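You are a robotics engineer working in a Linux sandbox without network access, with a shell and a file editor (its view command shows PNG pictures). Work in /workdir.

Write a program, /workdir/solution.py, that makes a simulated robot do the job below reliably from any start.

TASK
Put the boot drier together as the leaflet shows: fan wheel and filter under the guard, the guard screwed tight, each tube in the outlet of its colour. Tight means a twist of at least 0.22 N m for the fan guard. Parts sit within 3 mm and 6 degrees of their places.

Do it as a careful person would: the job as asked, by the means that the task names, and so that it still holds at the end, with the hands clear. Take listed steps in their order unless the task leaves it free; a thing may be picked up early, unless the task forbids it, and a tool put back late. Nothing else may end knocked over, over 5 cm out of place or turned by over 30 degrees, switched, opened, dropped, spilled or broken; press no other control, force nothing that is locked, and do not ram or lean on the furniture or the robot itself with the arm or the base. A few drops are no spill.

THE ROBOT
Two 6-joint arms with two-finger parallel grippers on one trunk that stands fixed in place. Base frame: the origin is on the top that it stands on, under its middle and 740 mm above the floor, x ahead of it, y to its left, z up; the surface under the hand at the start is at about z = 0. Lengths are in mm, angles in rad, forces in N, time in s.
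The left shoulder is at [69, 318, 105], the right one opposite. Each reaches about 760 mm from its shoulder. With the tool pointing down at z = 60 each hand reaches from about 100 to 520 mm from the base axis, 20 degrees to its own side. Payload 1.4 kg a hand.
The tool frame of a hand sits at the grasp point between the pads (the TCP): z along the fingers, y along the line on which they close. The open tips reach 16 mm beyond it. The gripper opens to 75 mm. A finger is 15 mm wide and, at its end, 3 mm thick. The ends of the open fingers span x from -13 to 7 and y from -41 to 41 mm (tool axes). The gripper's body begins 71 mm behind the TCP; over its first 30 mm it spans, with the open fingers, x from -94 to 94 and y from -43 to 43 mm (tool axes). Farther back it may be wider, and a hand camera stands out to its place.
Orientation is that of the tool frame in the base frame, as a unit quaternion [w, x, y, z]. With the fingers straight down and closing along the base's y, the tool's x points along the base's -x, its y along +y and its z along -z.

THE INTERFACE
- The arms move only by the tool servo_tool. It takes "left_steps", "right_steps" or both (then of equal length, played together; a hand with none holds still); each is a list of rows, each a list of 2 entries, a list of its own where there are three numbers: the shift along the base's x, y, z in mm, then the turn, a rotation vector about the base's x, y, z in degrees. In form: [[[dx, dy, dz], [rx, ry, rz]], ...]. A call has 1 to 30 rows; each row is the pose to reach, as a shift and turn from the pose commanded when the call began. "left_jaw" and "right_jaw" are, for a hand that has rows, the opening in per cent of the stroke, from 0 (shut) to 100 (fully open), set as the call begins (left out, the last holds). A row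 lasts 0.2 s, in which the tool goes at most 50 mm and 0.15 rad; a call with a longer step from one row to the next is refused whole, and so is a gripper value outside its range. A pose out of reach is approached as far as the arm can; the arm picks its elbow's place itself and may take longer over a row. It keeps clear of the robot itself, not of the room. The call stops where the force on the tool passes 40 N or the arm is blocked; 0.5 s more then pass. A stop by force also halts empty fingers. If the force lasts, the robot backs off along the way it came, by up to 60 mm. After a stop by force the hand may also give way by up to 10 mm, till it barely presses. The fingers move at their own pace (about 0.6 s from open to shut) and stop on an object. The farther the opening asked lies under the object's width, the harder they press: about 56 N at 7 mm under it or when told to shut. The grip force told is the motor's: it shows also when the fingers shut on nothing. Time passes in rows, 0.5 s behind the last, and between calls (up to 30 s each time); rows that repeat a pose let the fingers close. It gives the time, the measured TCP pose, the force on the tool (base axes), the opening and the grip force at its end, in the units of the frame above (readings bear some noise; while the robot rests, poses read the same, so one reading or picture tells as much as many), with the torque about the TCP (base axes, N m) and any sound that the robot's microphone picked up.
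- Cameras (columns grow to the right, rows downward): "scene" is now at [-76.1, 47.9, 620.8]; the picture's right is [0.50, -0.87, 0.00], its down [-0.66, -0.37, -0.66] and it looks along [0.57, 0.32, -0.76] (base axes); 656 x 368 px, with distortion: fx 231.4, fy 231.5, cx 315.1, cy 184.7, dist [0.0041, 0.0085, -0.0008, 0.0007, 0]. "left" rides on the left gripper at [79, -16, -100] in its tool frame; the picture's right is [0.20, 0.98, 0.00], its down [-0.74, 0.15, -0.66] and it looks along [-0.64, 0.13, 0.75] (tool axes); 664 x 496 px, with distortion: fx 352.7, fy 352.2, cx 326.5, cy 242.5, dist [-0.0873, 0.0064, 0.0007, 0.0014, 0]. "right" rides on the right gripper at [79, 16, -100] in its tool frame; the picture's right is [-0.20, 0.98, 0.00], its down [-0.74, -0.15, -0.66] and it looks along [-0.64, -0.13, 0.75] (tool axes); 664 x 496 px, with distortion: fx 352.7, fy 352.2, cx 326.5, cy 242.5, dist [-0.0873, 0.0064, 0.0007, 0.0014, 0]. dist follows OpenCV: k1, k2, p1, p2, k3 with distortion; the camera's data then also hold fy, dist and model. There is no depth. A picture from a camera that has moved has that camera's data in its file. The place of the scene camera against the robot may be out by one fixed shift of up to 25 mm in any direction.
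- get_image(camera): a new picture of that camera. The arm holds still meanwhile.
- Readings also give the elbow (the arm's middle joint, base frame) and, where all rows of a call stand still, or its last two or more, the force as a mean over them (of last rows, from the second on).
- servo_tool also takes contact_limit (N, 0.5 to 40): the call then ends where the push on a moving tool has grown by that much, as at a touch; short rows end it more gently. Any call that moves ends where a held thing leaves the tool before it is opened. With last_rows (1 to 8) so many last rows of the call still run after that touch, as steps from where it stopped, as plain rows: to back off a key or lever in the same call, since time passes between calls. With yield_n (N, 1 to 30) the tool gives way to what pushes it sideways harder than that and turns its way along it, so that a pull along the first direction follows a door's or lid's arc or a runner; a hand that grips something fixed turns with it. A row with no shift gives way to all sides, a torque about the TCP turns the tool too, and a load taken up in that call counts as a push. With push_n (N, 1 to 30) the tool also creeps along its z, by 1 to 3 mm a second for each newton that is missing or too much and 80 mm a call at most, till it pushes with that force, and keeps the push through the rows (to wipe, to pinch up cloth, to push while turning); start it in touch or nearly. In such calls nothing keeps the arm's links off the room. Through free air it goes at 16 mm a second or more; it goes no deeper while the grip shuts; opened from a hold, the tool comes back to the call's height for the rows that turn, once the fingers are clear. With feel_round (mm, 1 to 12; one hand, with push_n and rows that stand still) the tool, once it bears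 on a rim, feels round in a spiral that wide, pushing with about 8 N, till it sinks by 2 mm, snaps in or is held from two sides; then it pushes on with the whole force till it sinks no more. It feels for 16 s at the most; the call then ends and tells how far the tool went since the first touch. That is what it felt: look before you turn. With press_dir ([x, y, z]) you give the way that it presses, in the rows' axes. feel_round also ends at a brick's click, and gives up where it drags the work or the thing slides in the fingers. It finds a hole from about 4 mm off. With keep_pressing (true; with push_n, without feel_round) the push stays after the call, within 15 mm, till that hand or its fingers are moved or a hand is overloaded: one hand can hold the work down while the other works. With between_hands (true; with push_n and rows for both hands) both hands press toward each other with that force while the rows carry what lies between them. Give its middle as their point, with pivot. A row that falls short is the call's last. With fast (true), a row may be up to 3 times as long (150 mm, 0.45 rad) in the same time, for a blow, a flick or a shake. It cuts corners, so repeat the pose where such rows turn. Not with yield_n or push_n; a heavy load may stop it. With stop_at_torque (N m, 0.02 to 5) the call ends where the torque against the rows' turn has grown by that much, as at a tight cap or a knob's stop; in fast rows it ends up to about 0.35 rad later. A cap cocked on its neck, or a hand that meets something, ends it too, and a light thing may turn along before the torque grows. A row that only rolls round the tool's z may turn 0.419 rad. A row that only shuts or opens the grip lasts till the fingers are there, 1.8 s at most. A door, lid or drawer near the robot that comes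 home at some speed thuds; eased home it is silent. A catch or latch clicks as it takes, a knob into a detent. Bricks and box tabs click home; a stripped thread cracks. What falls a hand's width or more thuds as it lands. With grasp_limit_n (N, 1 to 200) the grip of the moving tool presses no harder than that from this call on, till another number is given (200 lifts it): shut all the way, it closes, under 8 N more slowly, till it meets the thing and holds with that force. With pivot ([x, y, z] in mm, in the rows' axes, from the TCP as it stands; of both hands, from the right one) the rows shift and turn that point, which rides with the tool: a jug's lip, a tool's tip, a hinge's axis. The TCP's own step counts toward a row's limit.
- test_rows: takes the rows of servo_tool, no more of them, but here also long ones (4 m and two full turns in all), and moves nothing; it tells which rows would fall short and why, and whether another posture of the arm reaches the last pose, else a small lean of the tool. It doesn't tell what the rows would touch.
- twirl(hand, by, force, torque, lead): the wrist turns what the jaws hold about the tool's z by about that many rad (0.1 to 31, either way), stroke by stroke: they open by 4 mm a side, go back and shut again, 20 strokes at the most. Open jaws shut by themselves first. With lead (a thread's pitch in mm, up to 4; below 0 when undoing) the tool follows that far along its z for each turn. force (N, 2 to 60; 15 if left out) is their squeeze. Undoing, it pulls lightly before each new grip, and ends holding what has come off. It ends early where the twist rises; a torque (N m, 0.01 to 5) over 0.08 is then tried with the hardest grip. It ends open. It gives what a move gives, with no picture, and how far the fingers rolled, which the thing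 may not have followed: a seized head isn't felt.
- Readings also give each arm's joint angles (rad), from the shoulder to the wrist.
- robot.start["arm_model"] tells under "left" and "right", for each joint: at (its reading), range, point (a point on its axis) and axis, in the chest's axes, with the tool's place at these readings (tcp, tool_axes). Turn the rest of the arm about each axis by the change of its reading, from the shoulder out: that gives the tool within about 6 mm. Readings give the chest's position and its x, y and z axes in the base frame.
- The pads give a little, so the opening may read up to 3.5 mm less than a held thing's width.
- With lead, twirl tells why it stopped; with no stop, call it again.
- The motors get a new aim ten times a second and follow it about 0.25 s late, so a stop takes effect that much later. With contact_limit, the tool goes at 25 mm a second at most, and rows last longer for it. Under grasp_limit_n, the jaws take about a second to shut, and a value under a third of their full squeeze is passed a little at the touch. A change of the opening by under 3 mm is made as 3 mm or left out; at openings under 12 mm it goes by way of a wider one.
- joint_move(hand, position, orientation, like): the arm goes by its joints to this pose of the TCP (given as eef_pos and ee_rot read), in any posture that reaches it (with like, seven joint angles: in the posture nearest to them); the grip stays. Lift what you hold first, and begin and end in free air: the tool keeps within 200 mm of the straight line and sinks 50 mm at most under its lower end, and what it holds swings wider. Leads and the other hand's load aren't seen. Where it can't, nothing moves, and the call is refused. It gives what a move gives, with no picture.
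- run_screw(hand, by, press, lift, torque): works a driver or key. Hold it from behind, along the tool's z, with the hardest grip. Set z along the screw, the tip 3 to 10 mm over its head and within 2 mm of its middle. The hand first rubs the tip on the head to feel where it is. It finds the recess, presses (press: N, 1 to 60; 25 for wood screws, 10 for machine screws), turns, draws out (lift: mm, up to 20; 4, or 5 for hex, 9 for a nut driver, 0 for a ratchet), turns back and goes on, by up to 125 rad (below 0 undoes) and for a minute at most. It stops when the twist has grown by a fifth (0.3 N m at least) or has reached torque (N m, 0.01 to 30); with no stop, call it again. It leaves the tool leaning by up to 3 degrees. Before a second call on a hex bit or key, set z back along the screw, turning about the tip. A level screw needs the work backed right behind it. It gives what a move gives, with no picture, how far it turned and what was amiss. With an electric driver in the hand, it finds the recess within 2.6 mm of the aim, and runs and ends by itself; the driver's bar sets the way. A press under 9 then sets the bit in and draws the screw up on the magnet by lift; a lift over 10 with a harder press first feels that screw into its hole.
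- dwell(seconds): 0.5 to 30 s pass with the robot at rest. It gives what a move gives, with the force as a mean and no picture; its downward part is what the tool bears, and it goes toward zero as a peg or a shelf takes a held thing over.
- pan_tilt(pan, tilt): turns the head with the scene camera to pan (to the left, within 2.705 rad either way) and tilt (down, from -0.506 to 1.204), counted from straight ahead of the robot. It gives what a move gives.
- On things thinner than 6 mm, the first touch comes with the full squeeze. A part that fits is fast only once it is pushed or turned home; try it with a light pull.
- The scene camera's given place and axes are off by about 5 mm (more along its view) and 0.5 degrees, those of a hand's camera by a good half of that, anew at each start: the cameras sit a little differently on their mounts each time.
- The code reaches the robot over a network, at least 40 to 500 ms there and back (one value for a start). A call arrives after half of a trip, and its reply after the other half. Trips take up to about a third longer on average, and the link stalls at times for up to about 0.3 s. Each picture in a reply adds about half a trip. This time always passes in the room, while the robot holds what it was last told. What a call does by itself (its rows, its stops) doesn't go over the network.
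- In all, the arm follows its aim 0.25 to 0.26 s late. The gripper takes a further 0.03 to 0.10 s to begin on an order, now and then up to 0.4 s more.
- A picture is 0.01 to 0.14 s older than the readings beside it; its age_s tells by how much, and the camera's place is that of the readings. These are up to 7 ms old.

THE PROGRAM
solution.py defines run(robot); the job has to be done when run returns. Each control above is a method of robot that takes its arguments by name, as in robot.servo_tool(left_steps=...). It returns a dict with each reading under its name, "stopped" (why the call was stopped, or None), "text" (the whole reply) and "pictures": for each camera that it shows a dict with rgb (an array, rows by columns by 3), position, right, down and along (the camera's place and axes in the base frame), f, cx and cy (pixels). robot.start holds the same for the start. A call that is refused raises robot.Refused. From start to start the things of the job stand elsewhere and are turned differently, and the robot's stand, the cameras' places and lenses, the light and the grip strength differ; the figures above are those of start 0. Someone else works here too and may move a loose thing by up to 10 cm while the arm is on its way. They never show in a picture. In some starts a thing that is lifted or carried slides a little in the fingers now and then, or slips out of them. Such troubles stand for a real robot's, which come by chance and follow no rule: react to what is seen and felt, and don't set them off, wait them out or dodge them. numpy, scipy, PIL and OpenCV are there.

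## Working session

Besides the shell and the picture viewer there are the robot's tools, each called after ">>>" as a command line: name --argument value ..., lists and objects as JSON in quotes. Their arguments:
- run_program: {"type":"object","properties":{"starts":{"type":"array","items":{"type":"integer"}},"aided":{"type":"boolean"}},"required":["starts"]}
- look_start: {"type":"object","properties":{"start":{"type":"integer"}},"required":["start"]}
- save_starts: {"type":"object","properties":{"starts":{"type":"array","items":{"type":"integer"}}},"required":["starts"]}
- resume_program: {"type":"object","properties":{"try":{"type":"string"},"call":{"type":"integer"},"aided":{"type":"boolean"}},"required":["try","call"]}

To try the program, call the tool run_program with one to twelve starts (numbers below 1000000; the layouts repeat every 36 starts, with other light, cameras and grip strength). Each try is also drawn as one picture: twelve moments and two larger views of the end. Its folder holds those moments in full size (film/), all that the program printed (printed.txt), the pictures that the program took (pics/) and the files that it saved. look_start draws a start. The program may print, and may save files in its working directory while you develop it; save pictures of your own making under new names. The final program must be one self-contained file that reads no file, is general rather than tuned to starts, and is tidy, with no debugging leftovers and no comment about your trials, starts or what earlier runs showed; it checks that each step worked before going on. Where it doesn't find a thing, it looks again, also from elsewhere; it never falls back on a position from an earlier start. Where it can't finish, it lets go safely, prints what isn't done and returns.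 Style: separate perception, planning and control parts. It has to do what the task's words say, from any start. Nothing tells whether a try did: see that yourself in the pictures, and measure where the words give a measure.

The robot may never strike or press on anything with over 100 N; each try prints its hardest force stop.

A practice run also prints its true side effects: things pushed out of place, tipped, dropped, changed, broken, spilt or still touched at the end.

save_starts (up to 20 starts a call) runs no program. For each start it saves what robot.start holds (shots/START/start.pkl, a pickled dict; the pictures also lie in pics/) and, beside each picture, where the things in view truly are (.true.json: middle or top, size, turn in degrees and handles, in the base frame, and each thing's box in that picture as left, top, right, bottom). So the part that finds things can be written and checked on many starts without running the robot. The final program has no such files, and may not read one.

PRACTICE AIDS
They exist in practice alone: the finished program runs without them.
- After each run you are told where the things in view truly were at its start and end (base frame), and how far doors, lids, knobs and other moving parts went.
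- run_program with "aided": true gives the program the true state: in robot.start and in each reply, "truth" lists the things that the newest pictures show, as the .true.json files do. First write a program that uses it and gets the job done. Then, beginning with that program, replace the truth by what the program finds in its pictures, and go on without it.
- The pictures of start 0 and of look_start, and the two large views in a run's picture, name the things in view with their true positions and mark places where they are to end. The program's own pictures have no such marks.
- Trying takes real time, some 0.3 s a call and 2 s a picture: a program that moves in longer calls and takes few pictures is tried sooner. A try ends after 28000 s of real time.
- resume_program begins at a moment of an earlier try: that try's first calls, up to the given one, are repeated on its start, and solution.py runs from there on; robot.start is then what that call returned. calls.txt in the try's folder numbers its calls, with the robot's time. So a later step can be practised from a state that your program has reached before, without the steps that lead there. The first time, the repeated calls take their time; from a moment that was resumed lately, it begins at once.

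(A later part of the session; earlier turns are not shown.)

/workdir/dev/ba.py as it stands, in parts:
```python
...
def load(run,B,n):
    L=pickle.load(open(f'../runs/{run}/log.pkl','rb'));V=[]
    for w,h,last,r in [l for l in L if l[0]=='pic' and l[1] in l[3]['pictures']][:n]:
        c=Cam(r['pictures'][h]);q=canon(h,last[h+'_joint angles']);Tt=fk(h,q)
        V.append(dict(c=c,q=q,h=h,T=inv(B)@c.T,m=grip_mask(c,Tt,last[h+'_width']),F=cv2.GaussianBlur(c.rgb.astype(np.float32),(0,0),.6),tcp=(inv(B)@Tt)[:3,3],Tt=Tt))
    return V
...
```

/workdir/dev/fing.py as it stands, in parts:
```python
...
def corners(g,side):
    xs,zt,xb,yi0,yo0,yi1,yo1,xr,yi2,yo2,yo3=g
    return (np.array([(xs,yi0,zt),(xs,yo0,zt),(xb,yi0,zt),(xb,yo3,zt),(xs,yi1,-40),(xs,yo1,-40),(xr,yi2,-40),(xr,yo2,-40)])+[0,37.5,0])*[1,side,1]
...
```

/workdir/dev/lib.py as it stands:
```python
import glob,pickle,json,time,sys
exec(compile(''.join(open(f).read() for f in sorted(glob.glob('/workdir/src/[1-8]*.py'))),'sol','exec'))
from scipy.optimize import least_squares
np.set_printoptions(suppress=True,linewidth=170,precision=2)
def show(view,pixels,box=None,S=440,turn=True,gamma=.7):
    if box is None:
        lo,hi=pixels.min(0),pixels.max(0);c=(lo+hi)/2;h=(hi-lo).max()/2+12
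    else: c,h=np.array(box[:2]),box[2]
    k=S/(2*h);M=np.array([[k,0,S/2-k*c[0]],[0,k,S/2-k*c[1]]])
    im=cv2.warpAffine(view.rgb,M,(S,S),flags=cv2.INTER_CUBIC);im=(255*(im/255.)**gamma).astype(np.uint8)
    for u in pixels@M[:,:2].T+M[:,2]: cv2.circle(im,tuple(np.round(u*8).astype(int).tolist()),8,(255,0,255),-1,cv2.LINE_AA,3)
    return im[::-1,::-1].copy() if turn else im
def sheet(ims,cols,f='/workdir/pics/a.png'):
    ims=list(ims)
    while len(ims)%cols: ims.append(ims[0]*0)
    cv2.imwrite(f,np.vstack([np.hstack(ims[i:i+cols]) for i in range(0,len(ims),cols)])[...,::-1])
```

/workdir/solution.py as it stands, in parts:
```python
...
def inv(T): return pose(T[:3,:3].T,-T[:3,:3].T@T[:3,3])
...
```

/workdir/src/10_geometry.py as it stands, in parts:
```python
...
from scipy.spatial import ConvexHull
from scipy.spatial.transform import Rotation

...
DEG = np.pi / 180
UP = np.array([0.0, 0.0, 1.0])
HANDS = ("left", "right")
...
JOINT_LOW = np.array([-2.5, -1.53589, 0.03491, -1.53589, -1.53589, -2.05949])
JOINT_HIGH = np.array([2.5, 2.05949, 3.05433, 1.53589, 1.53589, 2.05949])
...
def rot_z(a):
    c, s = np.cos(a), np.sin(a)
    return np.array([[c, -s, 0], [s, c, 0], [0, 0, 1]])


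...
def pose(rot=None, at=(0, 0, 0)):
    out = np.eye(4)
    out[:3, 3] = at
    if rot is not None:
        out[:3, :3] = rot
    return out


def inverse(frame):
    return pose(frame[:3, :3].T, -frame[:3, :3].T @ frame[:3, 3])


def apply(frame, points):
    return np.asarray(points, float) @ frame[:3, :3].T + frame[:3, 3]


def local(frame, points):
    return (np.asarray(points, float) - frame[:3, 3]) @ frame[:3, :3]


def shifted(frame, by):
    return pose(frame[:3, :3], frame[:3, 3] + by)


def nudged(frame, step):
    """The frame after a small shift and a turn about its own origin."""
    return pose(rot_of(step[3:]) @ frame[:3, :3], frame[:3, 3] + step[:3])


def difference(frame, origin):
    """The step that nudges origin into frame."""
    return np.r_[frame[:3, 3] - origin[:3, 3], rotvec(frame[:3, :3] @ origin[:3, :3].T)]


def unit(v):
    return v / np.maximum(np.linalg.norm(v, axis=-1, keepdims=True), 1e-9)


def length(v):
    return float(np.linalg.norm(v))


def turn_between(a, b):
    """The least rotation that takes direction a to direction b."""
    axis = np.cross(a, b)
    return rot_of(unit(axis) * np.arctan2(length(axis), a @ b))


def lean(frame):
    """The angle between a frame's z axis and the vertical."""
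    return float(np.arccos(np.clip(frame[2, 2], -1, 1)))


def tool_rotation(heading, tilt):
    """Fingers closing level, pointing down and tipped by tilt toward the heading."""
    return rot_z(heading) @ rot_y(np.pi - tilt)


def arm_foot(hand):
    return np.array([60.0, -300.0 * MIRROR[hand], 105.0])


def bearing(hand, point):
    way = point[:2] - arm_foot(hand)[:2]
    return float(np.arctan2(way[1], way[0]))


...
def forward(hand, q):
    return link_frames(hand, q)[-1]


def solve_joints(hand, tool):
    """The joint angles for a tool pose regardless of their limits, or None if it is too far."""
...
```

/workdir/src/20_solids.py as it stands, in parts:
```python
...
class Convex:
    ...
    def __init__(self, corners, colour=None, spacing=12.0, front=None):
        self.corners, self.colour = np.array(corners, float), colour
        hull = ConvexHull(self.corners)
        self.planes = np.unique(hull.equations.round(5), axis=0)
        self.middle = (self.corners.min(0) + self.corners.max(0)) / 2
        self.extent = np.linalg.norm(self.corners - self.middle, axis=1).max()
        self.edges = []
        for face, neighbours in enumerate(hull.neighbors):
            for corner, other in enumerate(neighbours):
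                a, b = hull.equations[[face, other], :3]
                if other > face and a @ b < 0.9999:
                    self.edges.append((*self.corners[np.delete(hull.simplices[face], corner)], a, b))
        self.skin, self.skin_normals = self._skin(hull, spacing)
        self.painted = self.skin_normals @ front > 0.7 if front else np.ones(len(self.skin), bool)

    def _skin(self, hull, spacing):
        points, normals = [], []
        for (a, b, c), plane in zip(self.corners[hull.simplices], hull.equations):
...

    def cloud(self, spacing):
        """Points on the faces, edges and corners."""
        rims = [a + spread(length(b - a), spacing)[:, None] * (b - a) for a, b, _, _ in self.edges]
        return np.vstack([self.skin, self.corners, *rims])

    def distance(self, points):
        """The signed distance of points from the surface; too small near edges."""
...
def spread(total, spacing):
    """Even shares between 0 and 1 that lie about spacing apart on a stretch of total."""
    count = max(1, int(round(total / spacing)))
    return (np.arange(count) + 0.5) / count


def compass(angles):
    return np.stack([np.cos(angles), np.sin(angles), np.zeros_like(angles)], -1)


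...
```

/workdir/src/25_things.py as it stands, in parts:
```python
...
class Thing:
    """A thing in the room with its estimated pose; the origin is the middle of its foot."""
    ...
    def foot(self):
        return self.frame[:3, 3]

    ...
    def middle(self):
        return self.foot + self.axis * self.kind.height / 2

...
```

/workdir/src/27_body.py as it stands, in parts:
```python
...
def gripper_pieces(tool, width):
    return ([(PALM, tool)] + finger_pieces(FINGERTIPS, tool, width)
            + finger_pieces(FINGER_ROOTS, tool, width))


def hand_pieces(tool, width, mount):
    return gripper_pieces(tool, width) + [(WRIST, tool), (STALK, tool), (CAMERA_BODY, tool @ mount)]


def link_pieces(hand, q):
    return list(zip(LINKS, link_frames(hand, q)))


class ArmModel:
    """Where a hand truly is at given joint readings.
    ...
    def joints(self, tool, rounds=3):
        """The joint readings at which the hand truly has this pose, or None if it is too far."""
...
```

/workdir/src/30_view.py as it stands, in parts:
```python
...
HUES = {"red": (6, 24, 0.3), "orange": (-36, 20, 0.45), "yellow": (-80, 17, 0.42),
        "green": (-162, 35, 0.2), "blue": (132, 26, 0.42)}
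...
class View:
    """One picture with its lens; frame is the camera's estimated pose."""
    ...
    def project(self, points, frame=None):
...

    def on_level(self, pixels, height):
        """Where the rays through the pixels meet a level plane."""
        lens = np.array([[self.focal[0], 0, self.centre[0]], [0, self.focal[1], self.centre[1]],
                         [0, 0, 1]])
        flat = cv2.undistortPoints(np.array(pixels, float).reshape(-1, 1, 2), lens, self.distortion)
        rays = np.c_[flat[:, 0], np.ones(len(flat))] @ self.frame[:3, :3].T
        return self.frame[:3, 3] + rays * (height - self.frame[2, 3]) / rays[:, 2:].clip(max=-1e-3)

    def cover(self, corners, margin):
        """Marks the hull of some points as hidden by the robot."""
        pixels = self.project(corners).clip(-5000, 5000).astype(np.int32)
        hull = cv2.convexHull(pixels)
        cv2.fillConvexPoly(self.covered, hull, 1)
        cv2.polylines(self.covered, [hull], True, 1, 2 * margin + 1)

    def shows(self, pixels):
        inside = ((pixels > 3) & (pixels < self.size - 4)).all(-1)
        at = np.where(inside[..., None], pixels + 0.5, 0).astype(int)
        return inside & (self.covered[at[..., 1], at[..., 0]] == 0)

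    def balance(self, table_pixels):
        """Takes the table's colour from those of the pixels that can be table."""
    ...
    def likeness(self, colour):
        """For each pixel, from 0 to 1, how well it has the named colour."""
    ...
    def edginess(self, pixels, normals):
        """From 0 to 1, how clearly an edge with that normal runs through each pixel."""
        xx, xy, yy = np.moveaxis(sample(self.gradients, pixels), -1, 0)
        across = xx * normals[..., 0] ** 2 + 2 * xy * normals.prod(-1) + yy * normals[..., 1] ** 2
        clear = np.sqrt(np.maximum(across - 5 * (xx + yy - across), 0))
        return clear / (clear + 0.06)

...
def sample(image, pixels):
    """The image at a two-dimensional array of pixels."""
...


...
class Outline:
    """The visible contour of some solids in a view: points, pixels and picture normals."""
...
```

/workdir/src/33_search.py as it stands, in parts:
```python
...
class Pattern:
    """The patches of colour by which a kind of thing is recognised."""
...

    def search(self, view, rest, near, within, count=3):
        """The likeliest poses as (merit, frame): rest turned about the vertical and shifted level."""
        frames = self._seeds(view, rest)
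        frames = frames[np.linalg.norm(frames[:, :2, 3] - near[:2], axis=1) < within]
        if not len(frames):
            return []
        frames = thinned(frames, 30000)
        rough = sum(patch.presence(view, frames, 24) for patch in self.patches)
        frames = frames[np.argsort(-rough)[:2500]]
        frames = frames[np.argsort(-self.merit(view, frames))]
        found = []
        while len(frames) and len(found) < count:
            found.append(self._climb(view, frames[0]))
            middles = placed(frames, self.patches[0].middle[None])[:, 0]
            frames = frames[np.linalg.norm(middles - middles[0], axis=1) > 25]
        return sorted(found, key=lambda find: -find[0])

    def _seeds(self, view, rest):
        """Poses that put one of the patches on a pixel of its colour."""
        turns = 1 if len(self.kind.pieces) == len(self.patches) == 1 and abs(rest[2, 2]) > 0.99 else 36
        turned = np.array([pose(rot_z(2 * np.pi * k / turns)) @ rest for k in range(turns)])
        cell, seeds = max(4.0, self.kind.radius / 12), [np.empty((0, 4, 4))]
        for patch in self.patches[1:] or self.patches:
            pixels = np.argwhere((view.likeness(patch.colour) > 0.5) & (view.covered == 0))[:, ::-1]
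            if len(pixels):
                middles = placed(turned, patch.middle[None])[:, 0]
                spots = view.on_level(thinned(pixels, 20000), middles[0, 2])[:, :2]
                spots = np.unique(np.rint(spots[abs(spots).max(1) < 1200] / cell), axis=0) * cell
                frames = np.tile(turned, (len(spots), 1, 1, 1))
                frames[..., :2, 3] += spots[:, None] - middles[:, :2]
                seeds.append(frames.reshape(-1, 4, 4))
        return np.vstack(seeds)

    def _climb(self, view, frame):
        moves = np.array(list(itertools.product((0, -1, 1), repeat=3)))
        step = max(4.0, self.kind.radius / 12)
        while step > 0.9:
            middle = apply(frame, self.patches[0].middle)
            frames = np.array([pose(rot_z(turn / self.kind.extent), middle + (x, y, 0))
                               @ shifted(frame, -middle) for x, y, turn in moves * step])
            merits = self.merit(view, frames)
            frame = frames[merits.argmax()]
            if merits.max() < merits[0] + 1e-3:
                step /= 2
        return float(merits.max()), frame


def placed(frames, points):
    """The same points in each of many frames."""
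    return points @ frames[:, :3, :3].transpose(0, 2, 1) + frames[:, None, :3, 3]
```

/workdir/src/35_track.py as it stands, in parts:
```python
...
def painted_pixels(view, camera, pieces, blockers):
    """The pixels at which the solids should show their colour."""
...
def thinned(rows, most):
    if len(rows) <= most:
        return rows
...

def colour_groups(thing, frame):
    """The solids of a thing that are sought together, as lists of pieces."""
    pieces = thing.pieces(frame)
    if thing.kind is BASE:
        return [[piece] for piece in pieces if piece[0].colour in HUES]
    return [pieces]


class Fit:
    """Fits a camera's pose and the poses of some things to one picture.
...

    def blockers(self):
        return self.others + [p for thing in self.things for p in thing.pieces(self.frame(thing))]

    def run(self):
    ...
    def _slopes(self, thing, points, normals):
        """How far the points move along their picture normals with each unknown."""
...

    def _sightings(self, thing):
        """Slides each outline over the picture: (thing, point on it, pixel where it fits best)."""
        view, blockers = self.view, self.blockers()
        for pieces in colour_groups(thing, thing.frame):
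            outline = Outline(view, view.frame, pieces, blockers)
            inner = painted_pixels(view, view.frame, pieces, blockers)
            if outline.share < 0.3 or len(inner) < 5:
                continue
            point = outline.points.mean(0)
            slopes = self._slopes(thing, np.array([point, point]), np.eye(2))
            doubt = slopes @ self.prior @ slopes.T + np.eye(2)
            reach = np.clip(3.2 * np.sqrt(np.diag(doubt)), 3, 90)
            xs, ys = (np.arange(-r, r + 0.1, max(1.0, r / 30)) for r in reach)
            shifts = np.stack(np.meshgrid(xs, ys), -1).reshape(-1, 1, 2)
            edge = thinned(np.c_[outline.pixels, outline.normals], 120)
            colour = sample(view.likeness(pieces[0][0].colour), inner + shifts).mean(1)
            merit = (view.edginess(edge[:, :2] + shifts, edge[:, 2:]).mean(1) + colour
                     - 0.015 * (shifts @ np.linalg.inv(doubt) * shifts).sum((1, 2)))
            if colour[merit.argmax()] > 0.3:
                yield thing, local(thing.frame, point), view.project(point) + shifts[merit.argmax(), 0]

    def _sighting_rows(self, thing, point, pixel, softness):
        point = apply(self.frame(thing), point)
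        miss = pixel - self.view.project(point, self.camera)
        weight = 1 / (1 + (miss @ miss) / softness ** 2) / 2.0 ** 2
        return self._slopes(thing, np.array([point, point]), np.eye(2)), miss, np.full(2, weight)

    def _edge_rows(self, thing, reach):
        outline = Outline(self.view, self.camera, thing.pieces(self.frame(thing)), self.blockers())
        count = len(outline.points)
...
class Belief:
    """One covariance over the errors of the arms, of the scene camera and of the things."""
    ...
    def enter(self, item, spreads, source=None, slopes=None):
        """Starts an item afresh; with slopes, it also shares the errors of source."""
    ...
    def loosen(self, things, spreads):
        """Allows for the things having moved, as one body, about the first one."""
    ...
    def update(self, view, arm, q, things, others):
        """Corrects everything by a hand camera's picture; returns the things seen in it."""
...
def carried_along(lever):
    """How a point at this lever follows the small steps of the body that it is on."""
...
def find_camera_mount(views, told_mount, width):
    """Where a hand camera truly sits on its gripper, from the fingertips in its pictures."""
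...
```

View /workdir/pics/a.png

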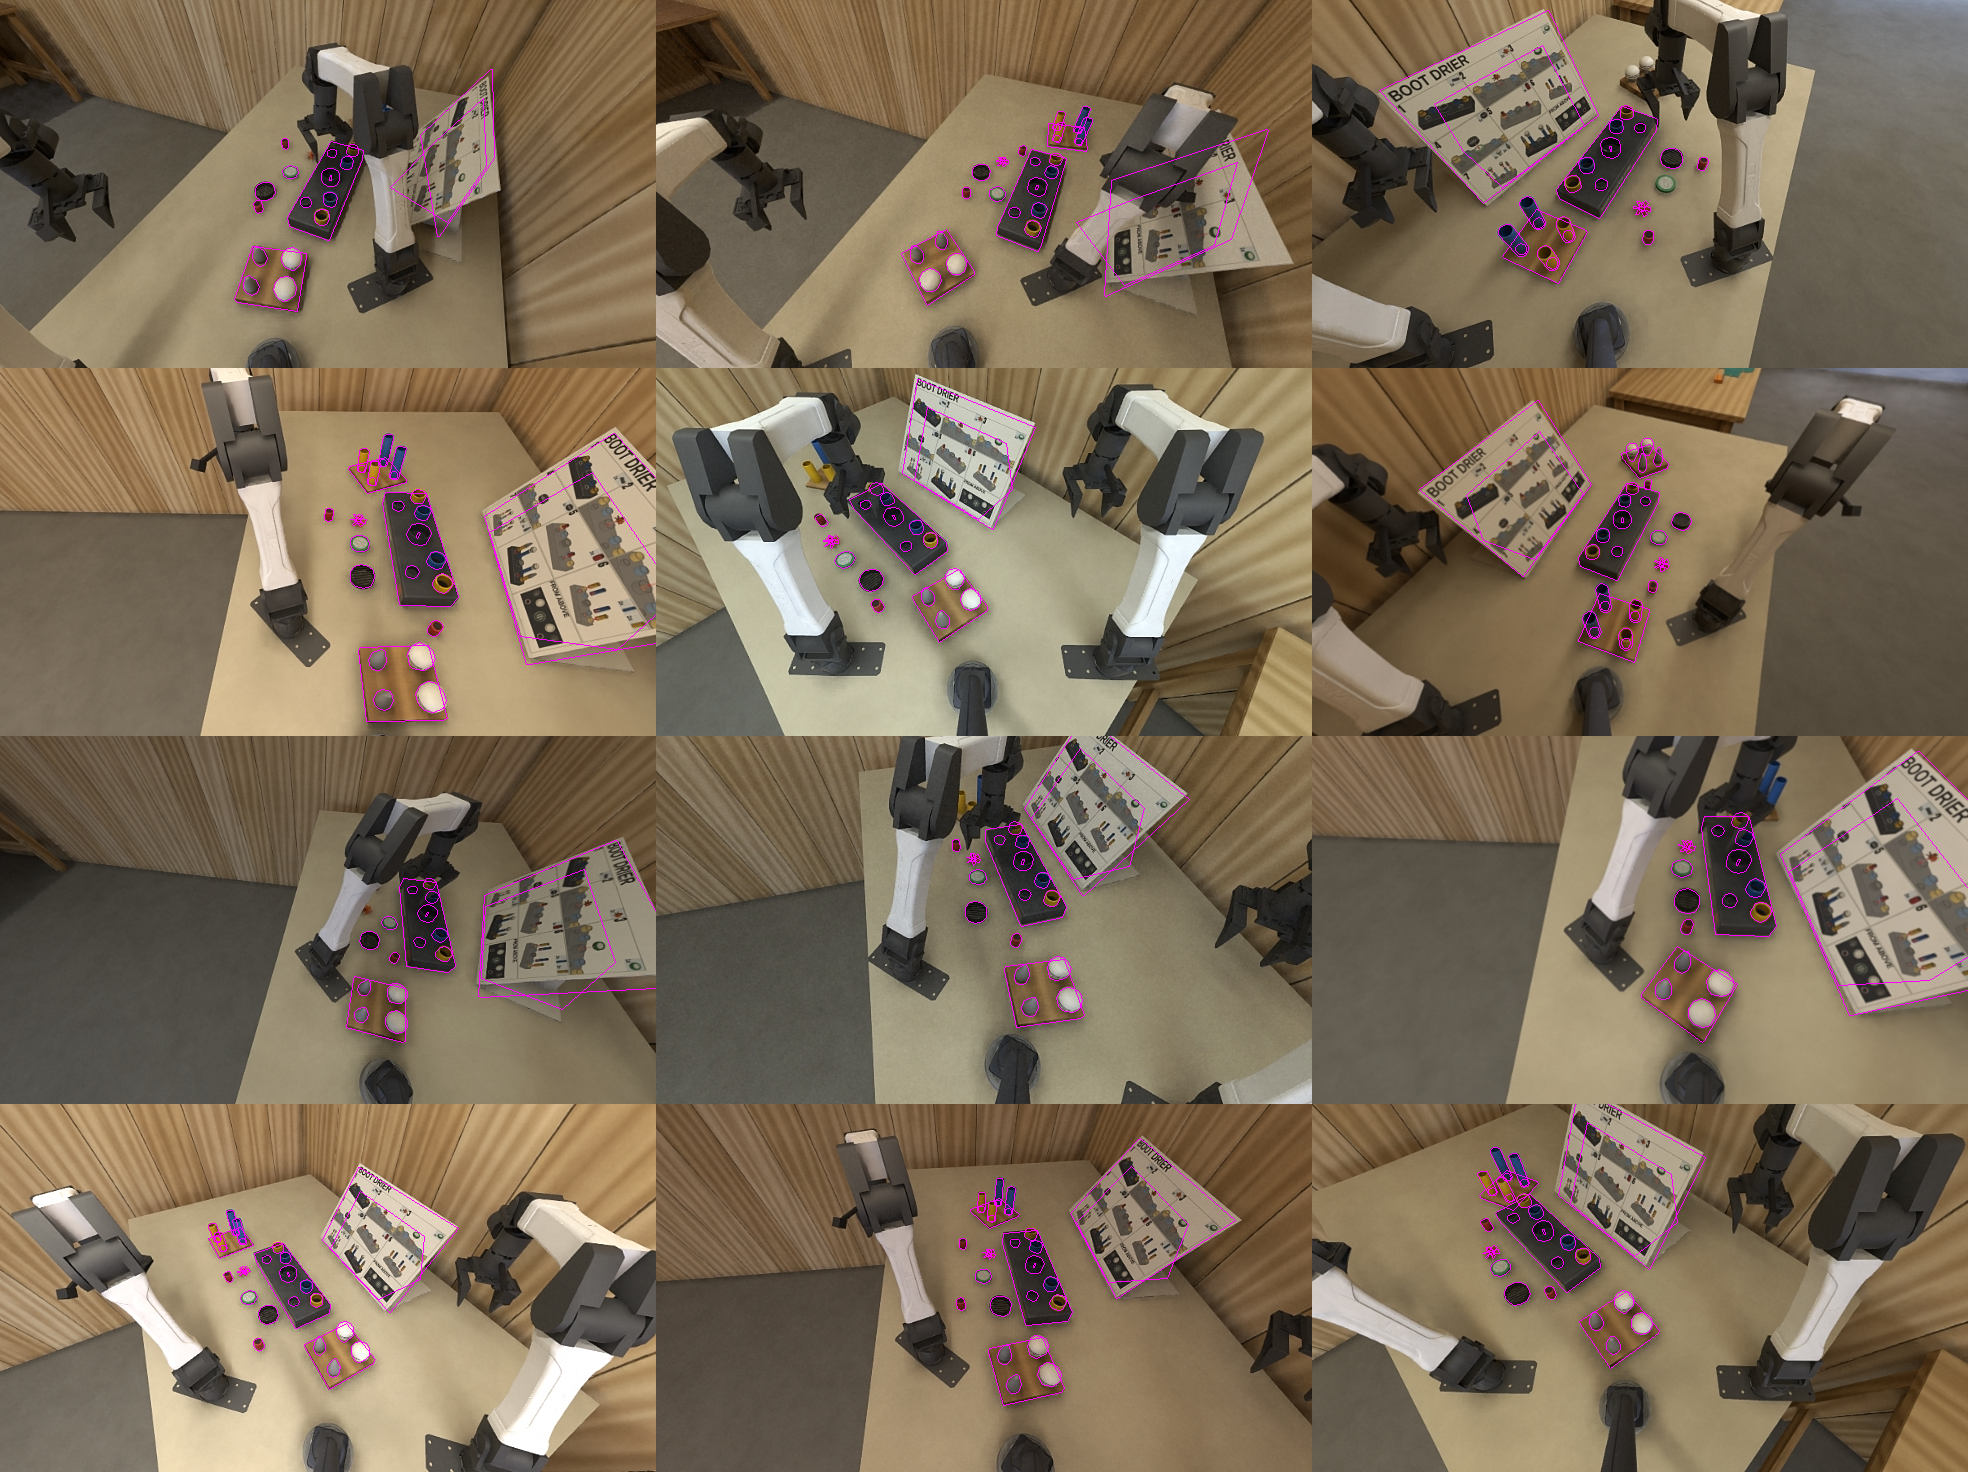

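```bash
cd /workdir && python - <<'EOF'
s=open('src/33_search.py').read()
a=s.index('    def search(');b=s.index('        frames = frames[np.linalg.norm(frames[:, :2, 3]')
s=s[:a]+'''    def search(self, view, rests, near, within, count=3):
        """The likeliest poses as (merit, frame); each is one of the rests, shifted level."""
        frames = self._seeds(view, np.array(rests))
'''+s[b:]
a=s.index('    def _seeds(');b=s.index('    def _climb(')
s=s[:a]+'''    def _seeds(self, view, rests):
        """Poses that put one of the patches on a blob of its colour."""
        cell, seeds = max(4.0, self.kind.radius / 12), [np.empty((0, 4, 4))]
        for patch in self.patches[1:] or self.patches:
            blobs = np.uint8((view.likeness(patch.colour) > 0.5) & (view.covered == 0))
            for contour in cv2.findContours(blobs, cv2.RETR_EXTERNAL, cv2.CHAIN_APPROX_SIMPLE)[0]:
                cv2.fillPoly(blobs, [cv2.convexHull(contour) if patch.colour in HUES else contour], 1)
            if blobs.any():
                middles = placed(rests, patch.middle[None])[:, 0]
                spots = view.on_level(thinned(np.argwhere(blobs)[:, ::-1], 20000), middles[0, 2])[:, :2]
                spots = np.unique(np.rint(spots[abs(spots).max(1) < 1200] / cell), axis=0) * cell
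                frames = np.tile(rests, (len(spots), 1, 1, 1))
                frames[..., :2, 3] += spots[:, None] - middles[:, :2]
                seeds.append(frames.reshape(-1, 4, 4))
        return np.vstack(seeds)

'''+s[b:]
s=s.replace('''def placed(frames''','''def turned(frame, degrees=range(0, 360, 10)):
    """The frame turned about the vertical by each of some angles."""
    return [pose(rot_z(angle * DEG)) @ frame for angle in degrees]


def placed(frames''')
open('src/33_search.py','w').write(s)

s=open('src/35_track.py').read()
a=s.index('    def _sightings(');b=s.index('    def _sighting_rows(')
s=s[:a]+'''    def _sightings(self, thing):
        """Where the thing shows roughly, as (thing, point on it, pixel)."""
        if thing.kind is WHEEL:
            spins = [thing.frame @ pose(rot_z(angle * DEG)) for angle in range(0, 60, 10)]
            thing.frame = max(spins, key=lambda frame: self._slide(thing, thing.pieces(frame))[0])
        slides = [self._slide(thing, pieces) for pieces in colour_groups(thing)]
        return [(thing, local(thing.frame, point), pixel) for merit, point, pixel in slides if merit]

    def _slide(self, thing, pieces):
        """Slides an outline over the picture: (merit, its middle, pixel where that fits best)."""
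        view, blockers = self.view, self.blockers(without=thing) + pieces
        outline = Outline(view, view.frame, pieces, blockers)
        inner = painted_pixels(view, view.frame, pieces, blockers)
        if outline.share < 0.3 or len(inner) < 5:
            return 0.0, None, None
        point = outline.points.mean(0)
        slopes = self._slopes(thing, np.array([point, point]), np.eye(2))
        doubt = slopes @ self.prior @ slopes.T + np.eye(2)
        reach = np.clip(3.2 * np.sqrt(np.diag(doubt)), 3, 90)
        xs, ys = (np.arange(-r, r + 0.1, max(1.0, r / 30)) for r in reach)
        shifts = np.stack(np.meshgrid(xs, ys), -1).reshape(-1, 1, 2)
        edge = thinned(np.c_[outline.pixels, outline.normals], 120)
        colour = sample(view.likeness(pieces[0][0].colour), inner + shifts).mean(1)
        merit = (view.edginess(edge[:, :2] + shifts, edge[:, 2:]).mean(1) + colour
                 - 0.015 * (shifts @ np.linalg.inv(doubt) * shifts).sum((1, 2)))
        best = merit.argmax()
        return merit[best] * (colour[best] > 0.3), point, view.project(point) + shifts[best, 0]

'''+s[b:]
s=s.replace('''    def blockers(self):
        return self.others + [p for thing in self.things for p in thing.pieces(self.frame(thing))]
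''','''    def blockers(self, without=None):
        return self.others + [piece for thing in self.things if thing is not without
                              for piece in thing.pieces(self.frame(thing))]
''').replace('def colour_groups(thing, frame):','def colour_groups(thing):').replace('''    pieces = thing.pieces(frame)
    if thing.kind is BASE''','''    pieces = thing.pieces()
    if thing.kind is BASE''')
open('src/35_track.py','w').write(s)
EOF
cat > src/40_world.py <<'EOF'
# ======================================================================================
# Perception: what is known about the room
# ======================================================================================


class HeadError:
    """How far the scene camera is off its told pose."""

    SPREAD = np.repeat([14.0, 0.7 * DEG], 3)

    def __init__(self):
        self.step = np.zeros(6)

    def nudge(self, step):
        self.step += step


class Load:
    """A thing in the hand; in_tool is its pose in the tool's frame."""

    def __init__(self, thing, in_tool):
        self.thing, self.in_tool = thing, in_tool


class World:
    """The things and the arms, as the pictures so far have shown them."""

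    WANTED = (BASE, LEAFLET, TUBE_BOARD, NOZZLE_HOLDER, WHEEL, FILTER, POT, POT, GUARD)
    ON_CARRIER = np.array([0.7, 0.7, 0.3, 1.2 * DEG, 1.2 * DEG, 0])
    SIGHT = 430.0

    def __init__(self, arms, postures):
        self.arms, self.postures = arms, postures
        self.things, self.load = [], None
        self.head, self.belief = HeadError(), Belief()
        for item in (self.head, *arms.values()):
            self.belief.enter(item, item.SPREAD)

    def all_of(self, kind):
        return [thing for thing in self.things if thing.kind is kind]

    @property
    def base(self):
        return self.all_of(BASE)[0]

    def unfound(self):
        return [kind for k, kind in enumerate(self.WANTED)
                if len(self.all_of(kind)) <= self.WANTED[:k].count(kind)]

    def family(self, thing):
        """The thing and all that it carries."""
        return [thing] + [member for other in self.things if other.carrier is thing
                          for member in self.family(other)]

    def arm_pieces(self, hand, width=75.0):
        arm, q = self.arms[hand], self.postures[hand]
        return link_pieces(hand, q) + hand_pieces(arm.tool(q), width, arm.mount)

    def scene_view(self, picture):
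        view = View(picture)
        view.frame = nudged(view.told, self.head.step)
        for solid, frame in self.arm_pieces("left") + self.arm_pieces("right"):
            view.cover(apply(frame, solid.corners), 3)
        for solid in MOUNTINGS:
            view.cover(solid.corners, 6)
        view.balance(view.project(TABLE_POINTS))
        return view

    def hand_view(self, picture, hand, width):
        view, arm = View(picture), self.arms[hand]
        q = self.postures[hand] = solve_joints(hand, view.told @ inverse(arm.told_mount))
        view.frame = arm.camera(q)
        for solid, frame in gripper_pieces(arm.tool(q), width):
            view.cover(apply(frame, solid.corners), 4)
        view.balance(view.project(TABLE_POINTS))
        return view

    def survey(self, view):
        """Enters what a scene picture shows of the things that have not been found yet."""
        view.cover_things(self.things)
        for kind in self.unfound():
            if kind is BASE:
                rests, near, within = turned(pose()), np.zeros(2), 900
            elif not self.things:
                return
            elif kind is LEAFLET:
                rests, near, within = turned(pose(self.base.frame[:3, :3]), range(-40, 41, 8)), self.base.foot, 500
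            else:
                rests, near, within = turned(pose()) if kind in RACKED else [pose()], self.base.foot, 550
            finds = Pattern(kind).search(view, rests, near, within)
            if finds and finds[0][0] > 0.42:
                thing = Thing(kind, finds[0][1])
                self._enter_from_scene(thing, view)
                for item, at in RACKED.get(kind, ()):
                    self.enter_on(Thing(item, thing.frame @ pose(at=at), thing), self.ON_CARRIER)
                view.cover_things(self.family(thing))

    def _enter_from_scene(self, thing, view):
        camera, pixel = view.frame, view.project(thing.middle)
        slopes = np.diag([0, 0, 0, 0, 0, 1.0])
        for k, step in enumerate(1e-3 * np.eye(6)):
            slopes[:3, k] = (view.on_level(pixel, thing.middle[2], nudged(camera, step))
                             - view.on_level(pixel, thing.middle[2]))[0] / 1e-3
        self.things.append(thing)
        own = 8.0 if thing.kind is LEAFLET else 5.0
        self.belief.enter(thing, [own, own, 0.1, 0.001, 0.001, 3 * DEG], self.head, slopes)

    def enter_on(self, thing, spreads):
        """Enters a thing that sits on its carrier and so shares the errors of that."""
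        self.things.append(thing)
        self.belief.enter(thing, spreads, thing.carrier, carried_along(thing.foot - thing.carrier.foot))

    def jolt(self, thing, shift):
        """Allows for the thing having slid on the table, with its carrier and its cargo."""
        while thing.carrier:
            thing = thing.carrier
        self.belief.loosen(self.family(thing), np.array([shift, shift, 0, 0, 0, shift / 150]))

    def observe(self, view, hand):
        """Corrects the arm and the things by a hand camera's picture; returns the things seen."""
        arm, q = self.arms[hand], self.postures[hand]
        others = self.load.thing.pieces(arm.tool(q) @ self.load.in_tool) if self.load else []
        blockers = others + [piece for thing in self.things for piece in thing.pieces()]
        expected = []
        for thing in self.things:
            if (thing.kind.tracked and length(thing.middle - view.frame[:3, 3]) < self.SIGHT
                    and Outline(view, view.frame, thing.pieces(), blockers).share
                    > (0.08 if thing.kind is BASE else 0.3)):
                expected.append(thing)
            else:
                others += thing.pieces()
        for wheel in self.all_of(WHEEL):
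            if wheel in expected:
                self.belief.loosen([wheel], np.r_[0, 0, 0, 5 * DEG * abs(wheel.axis)])
        return self.belief.update(view, arm, q, expected, others)

    def measure_load(self, view, hand, slack=1.0):
        """Finds how the load sits in the fingers; False if the picture does not show it there."""
        tool, thing = self.arms[hand].tool(self.postures[hand]), self.load.thing
        thing.frame = tool @ self.load.in_tool
        spreads = np.array([1.5 * slack, 0.5, 1.2 * slack, 1 * DEG, 3 * DEG * slack, 1 * DEG])
        slopes = (carried_along(thing.foot - apply(tool, 8 * UP))
                  @ np.kron(np.eye(2), tool[:3, :3]) * spreads)
        spin = np.r_[0, 0, 0, 5 * DEG * thing.axis]
        fit = Fit(view, [thing], slopes @ slopes.T + np.outer(spin, spin))
        view.held_fit = fit  # DEV
        if not fit.run():
            return False
        self.load.in_tool = inverse(tool) @ fit.frame(thing)
        return True


TABLE_POINTS = np.array(list(itertools.product(range(0, 620, 12), range(-520, 520, 12), [0.0])))


EOF
python - <<'EOF'
s=open('/workdir/src/30_view.py').read()
s=s.replace('''    def on_level(self, pixels, height):
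        """Where the rays through the pixels meet a level plane."""
''','''    def on_level(self, pixels, height, frame=None):
        """Where the rays through the pixels meet a level plane."""
        frame = self.frame if frame is None else frame
''').replace('''np.ones(len(flat))] @ self.frame[:3, :3].T
        return self.frame[:3, 3] + rays * (height - self.frame[2, 3])''','''np.ones(len(flat))] @ frame[:3, :3].T
        return frame[:3, 3] + rays * (height - frame[2, 3])''')
s=s.replace('''    def shows(self''','''    def cover_things(self, things):
        for thing in things:
            for solid, frame in thing.pieces():
                self.cover(apply(frame, solid.corners), 1)

    def shows(self''').replace('"""Marks the hull of some points as hidden by the robot."""','"""Marks the hull of some points as taken, so that nothing is sought there."""')
open('/workdir/src/30_view.py','w').write(s)
EOF
cat > src/50_plan.py <<'EOF'
# ======================================================================================
# Planning
# ======================================================================================


class Seat:
    """Where a part belongs on its host.

    mouth and home are the heights of the part's foot as it enters and once it is in.
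    """

    def __init__(self, kind, host, at, mouth, home):
        self.kind, self.host, self.at, self.mouth, self.home = kind, host, at, mouth, home
        self.part = None

    def frame(self, height):
        return self.host.frame @ pose(at=(*self.at, height))


class Grasp:
    """How a part is taken to a seat: the tool in the part's frame, and its rotation at the seat."""

    def __init__(self, part, seat, in_part, seat_rotation, width, cost):
        self.part, self.seat, self.in_part = part, seat, in_part
        self.seat_rotation, self.width, self.cost = seat_rotation, width, cost

    @property
    def tool(self):
        return self.part.frame @ self.in_part


def opening_for(width):
    return min(width + 18.0, 75.0)


def backed_off(tool, by):
    return shifted(tool, by * unit(UP - 2 * tool[:3, 2]))


def free_lift(part):
    """How far a part has to rise to come free."""
    return 24.0 if part.carrier else 15.0


class Planner:
    """Postures, routes and grasps for one arm that keep clear of all that is known."""

    JOINT_MARGIN, LEAST_ELBOW = 0.05, 0.45
    BULK_MARGIN, ROUTE_CLEARANCE = 3.0, 14.0

    def __init__(self, world, hand):
        self.world, self.hand, self.arm = world, hand, world.arms[hand]

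    def allowed(self, q):
        return q is not None and q[2] > self.LEAST_ELBOW and self._room(q).min() > self.JOINT_MARGIN

    @staticmethod
    def _room(q):
        return np.minimum(q - JOINT_LOW, JOINT_HIGH - q)

    def posture(self, tool):
        """The joint readings for a true tool pose, or None if the arm cannot take it."""
        q = self.arm.joints(tool)
        return q if self.allowed(q) else None

    def strain(self, q):
        """How awkward a posture is."""
        if not self.allowed(q):
            return np.inf
        return (0.3 * abs(q[5]) + 0.3 * abs(q[4]) + 3 * np.maximum(0.25 - self._room(q), 0).sum()
                + 2 * max(0.75 - q[2], 0) + 3 * max(-0.4 - q[1], 0))

    def clearance(self, q, width, load=None, ignoring=()):
        """The least distance of the arm and its load from the room, up to 30 mm."""
        tool = self.arm.tool(q)
        pieces = hand_pieces(tool, width, self.arm.mount) + link_pieces(self.hand, q)[1:]
        clouds = [apply(frame, solid.cloud) for solid, frame in pieces]
        margins = [0.0 if solid in FINGERTIPS else self.BULK_MARGIN for solid, _ in pieces]
        if load:
            clouds.append(apply(tool @ load.in_tool, load.thing.kind.skin[::3]))
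            margins.append(0.0)
        points, margins = np.vstack(clouds), np.repeat(margins, [len(cloud) for cloud in clouds])
        least = min(30.0, (points[:, 2] - margins).min())
        solids, frames, doubts = zip(*self._obstacles(ignoring))
        middles = np.array([apply(frame, solid.middle) for solid, frame in zip(solids, frames)])
        gaps = cdist(middles, points) - np.array([[s.extent + d] for s, d in zip(solids, doubts)])
        for k in np.flatnonzero(gaps.min(1) < least + self.BULK_MARGIN):
            near = gaps[k] < 30 + self.BULK_MARGIN
            distances = solids[k].distance(local(frames[k], points[near]))
            least = min(least, (distances - margins[near]).min() - doubts[k])
        return least

    def _obstacles(self, ignoring):
        world, other = self.world, HANDS[1 - HANDS.index(self.hand)]
        for thing in world.things:
            if thing not in ignoring:
                doubt = min(max(1.5 * world.belief.doubt(thing) - 4, 0), 20)
                yield from ((solid, frame, doubt) for solid, frame in thing.pieces())
        yield from ((solid, frame, 20.0) for solid, frame in world.arm_pieces(other))
        yield from ((solid, pose(), 5.0) for solid in MOUNTINGS)

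    def route(self, start, goal, width):
        """Postures that lead from start to goal, rising as far as needed; None if there are none."""
        ends = [(forward(self.hand, q), self.clearance(q, width, self.world.load)) for q in (start, goal)]
        top = max(tool[2, 3] for tool, _ in ends)
        routes = [[start, goal]] + [
            [start, self._raised(start, top + rise, inward), self._raised(goal, top + rise, inward), goal]
            for inward in (0, 70, 150) for rise in (0, 25, 50, 80, 120, 170, 230)]
        for wanted in (self.ROUTE_CLEARANCE, 5.0):
            for route in routes:
                if all(self._passable(a, b, width, ends, wanted) for a, b in zip(route, route[1:])):
                    return route
        return None

    def _raised(self, q, height, inward):
        tool = forward(self.hand, q)
        for pull in range(inward, inward + 200, 10):
            raised = solve_joints(self.hand, shifted(tool, UP * (height - tool[2, 3]) - pull * compass(q[0])))
            if raised is not None and raised[2] > self.LEAST_ELBOW:
                raised[1] = max(raised[1], min(q[1], -0.4))
                return raised.clip(JOINT_LOW + self.JOINT_MARGIN, JOINT_HIGH - self.JOINT_MARGIN)
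        return q

    def _passable(self, a, b, width, ends, wanted):
        """Whether a leg keeps the wanted clearance, or near the route's ends what those have."""
        for share in spread(travel(self.hand, a, b), 12.0):
            q = a + share * (b - a)
            tool = forward(self.hand, q)
            needed = min(wanted, *(have - 1.5 + 0.12 * length(tool[:3, 3] - end[:3, 3]) for end, have in ends))
            if self.clearance(q, width, self.world.load) < needed:
                return False
        return True

    def viewpoint(self, point, distance, swing=0.0, tilt=15 * DEG, clearance=20.0):
        """A posture near the wished one from which the hand camera sees a point."""
        eye = self.arm.mount[:3, 3]
        sight = unit(np.array([14.0, 0, 18]) - eye)
        options = sorted(itertools.product((0, 30, 60, 100, 150), range(-60, 61, 20), range(-10, 51, 10)),
                         key=lambda option: option[0] / 2 + abs(option[1]) + abs(option[2]))
        for farther, more_swing, more_tilt in options:
            rot = tool_rotation(bearing(self.hand, point) + swing + more_swing * DEG, tilt + more_tilt * DEG)
            q = self.posture(pose(rot, point - rot @ (eye + sight * (distance + farther))))
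            if q is not None and q[1] > -0.45 and self.clearance(q, 75.0, self.world.load) >= clearance:
                return q
        return None

    def grasp(self, part, seat):
        """The easiest way to take the part to the seat, or None."""
        kind, best = part.kind, None
        holds = [(0.3 * rank + abs(tilt - 20) / 60, width,
                  pose(tool_rotation(0, tilt * DEG), UP * height) @ pose(at=-depth * UP))
                 for rank, (height, width, depth) in enumerate(kind.grips)
                 for tilt in range(kind.tilts[0], kind.tilts[1] + 1, 5)]
        for cost, width, hold in sorted(holds, key=lambda entry: entry[0]):
            limit = (best.cost if best else 50) - cost
            pick_cost, pick = self.easiest_spin(part.frame, hold, free_lift(part), opening_for(width),
                                                limit, [part])
            if pick is not None:
                place_cost, place = self.easiest_spin(seat.frame(seat.home), hold, seat.mouth + 12 - seat.home,
                                                      width + 5, limit - pick_cost, [part])
                if place is not None:
                    best = Grasp(part, seat, inverse(part.frame) @ pick, place[:3, :3], width,
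                                 cost + pick_cost + place_cost)
        return best

    def easiest_spin(self, frame, hold, rise, width, limit, ignoring=()):
        """Of the tool poses that hold a round part at frame and can rise: the cheapest and its cost."""
        near = self.arm.joints(pose(tool_rotation(bearing(self.hand, frame[:3, 3]), 70 * DEG), frame[:3, 3] + 80 * UP))
        options = []
        for spin in range(0, 360, 10):
            tool = frame @ pose(rot_z(spin * DEG)) @ hold
            rough = solve_joints(self.hand, shifted(tool, -25 * compass(bearing(self.hand, tool[:3, 3]))))
            if rough is not None and self._room(rough).min() > -0.1 and 0.3 * abs(rough[5]) < limit + 0.05:
                low, high = (self.arm.joints(shifted(tool, UP * up)) for up in (0, rise))
                options.append((max(self.strain(low), self.strain(high)), tool, low))
        best = None
        for cost, tool, q in sorted(options, key=lambda option: option[0]):
            if cost >= limit:
                break
            clearance = self.clearance(q, width, ignoring=ignoring)
            cost += 0.15 * max(8 - clearance, 0)
            if clearance > -0.5 and cost < limit:
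                limit, best = cost, tool
        return limit, best


def travel(hand, a, b):
    """About how far the hand's farthest-swinging point goes between two postures."""
    tools = [forward(hand, a + share * (b - a)) for share in np.linspace(0, 1, 4)]
    steps = [difference(*pair) for pair in zip(tools, tools[1:])]
    return sum(max(length(step[:3]), 250 * length(step[3:])) for step in steps)


EOF
sed -i '/near = self.arm.joints(pose(tool_rotation(bearing/d' src/50_plan.py
python - <<'EOF'
s=open('/workdir/src/20_solids.py').read()
s=s.replace('''
    def cloud(self, spacing):
        """Points on the faces, edges and corners."""
        rims = [a + spread(length(b - a), spacing)[:, None] * (b - a) for a, b, _, _ in self.edges]
        return np.vstack([self.skin, self.corners, *rims])
''','')
s=s.replace('''if front else np.ones(len(self.skin), bool)
''','''if front else np.ones(len(self.skin), bool)
        rims = [a + spread(length(b - a), spacing)[:, None] * (b - a) for a, b, _, _ in self.edges]
        self.cloud = np.vstack([self.skin, self.corners, *rims])
''')
open('/workdir/src/20_solids.py','w').write(s)
s=open('/workdir/src/10_geometry.py').read()
s=s.replace('from scipy.spatial.transform','from scipy.spatial.distance import cdist\nfrom scipy.spatial.transform')
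open('/workdir/src/10_geometry.py','w').write(s)
EOF
cat > src/60_control.py <<'EOF'
# ======================================================================================
# Control
# ======================================================================================


class Mishap(Exception):
    """A step did not go as planned."""


def read_tool(reply, hand):
    w, x, y, z = reply[hand + "_ee_rot"]
    return pose(Rotation.from_quat([x, y, z, w]).as_matrix(), reply[hand + "_eef_pos"])


class Hand:
    """Moves one arm. Rows count from the measured pose, so each call makes up for the last one's lag."""

    ROW_TRAVEL, MOST_ROWS = 32.0, 30

    def __init__(self, robot, arm):
        self.robot, self.arm, self.name = robot, arm, arm.hand
        self._note(robot.start)

    def _note(self, reply):
        self.reply, self.read = reply, read_tool(reply, self.name)
        self.q = solve_joints(self.name, self.read)
        self.width = reply[self.name + "_width"]
        self.force = np.array(reply[self.name + "_contact_force"])
        return reply["stopped"]

    @property
    def tool(self):
        """Where the tool truly is."""
        return self.arm.tool(self.q)

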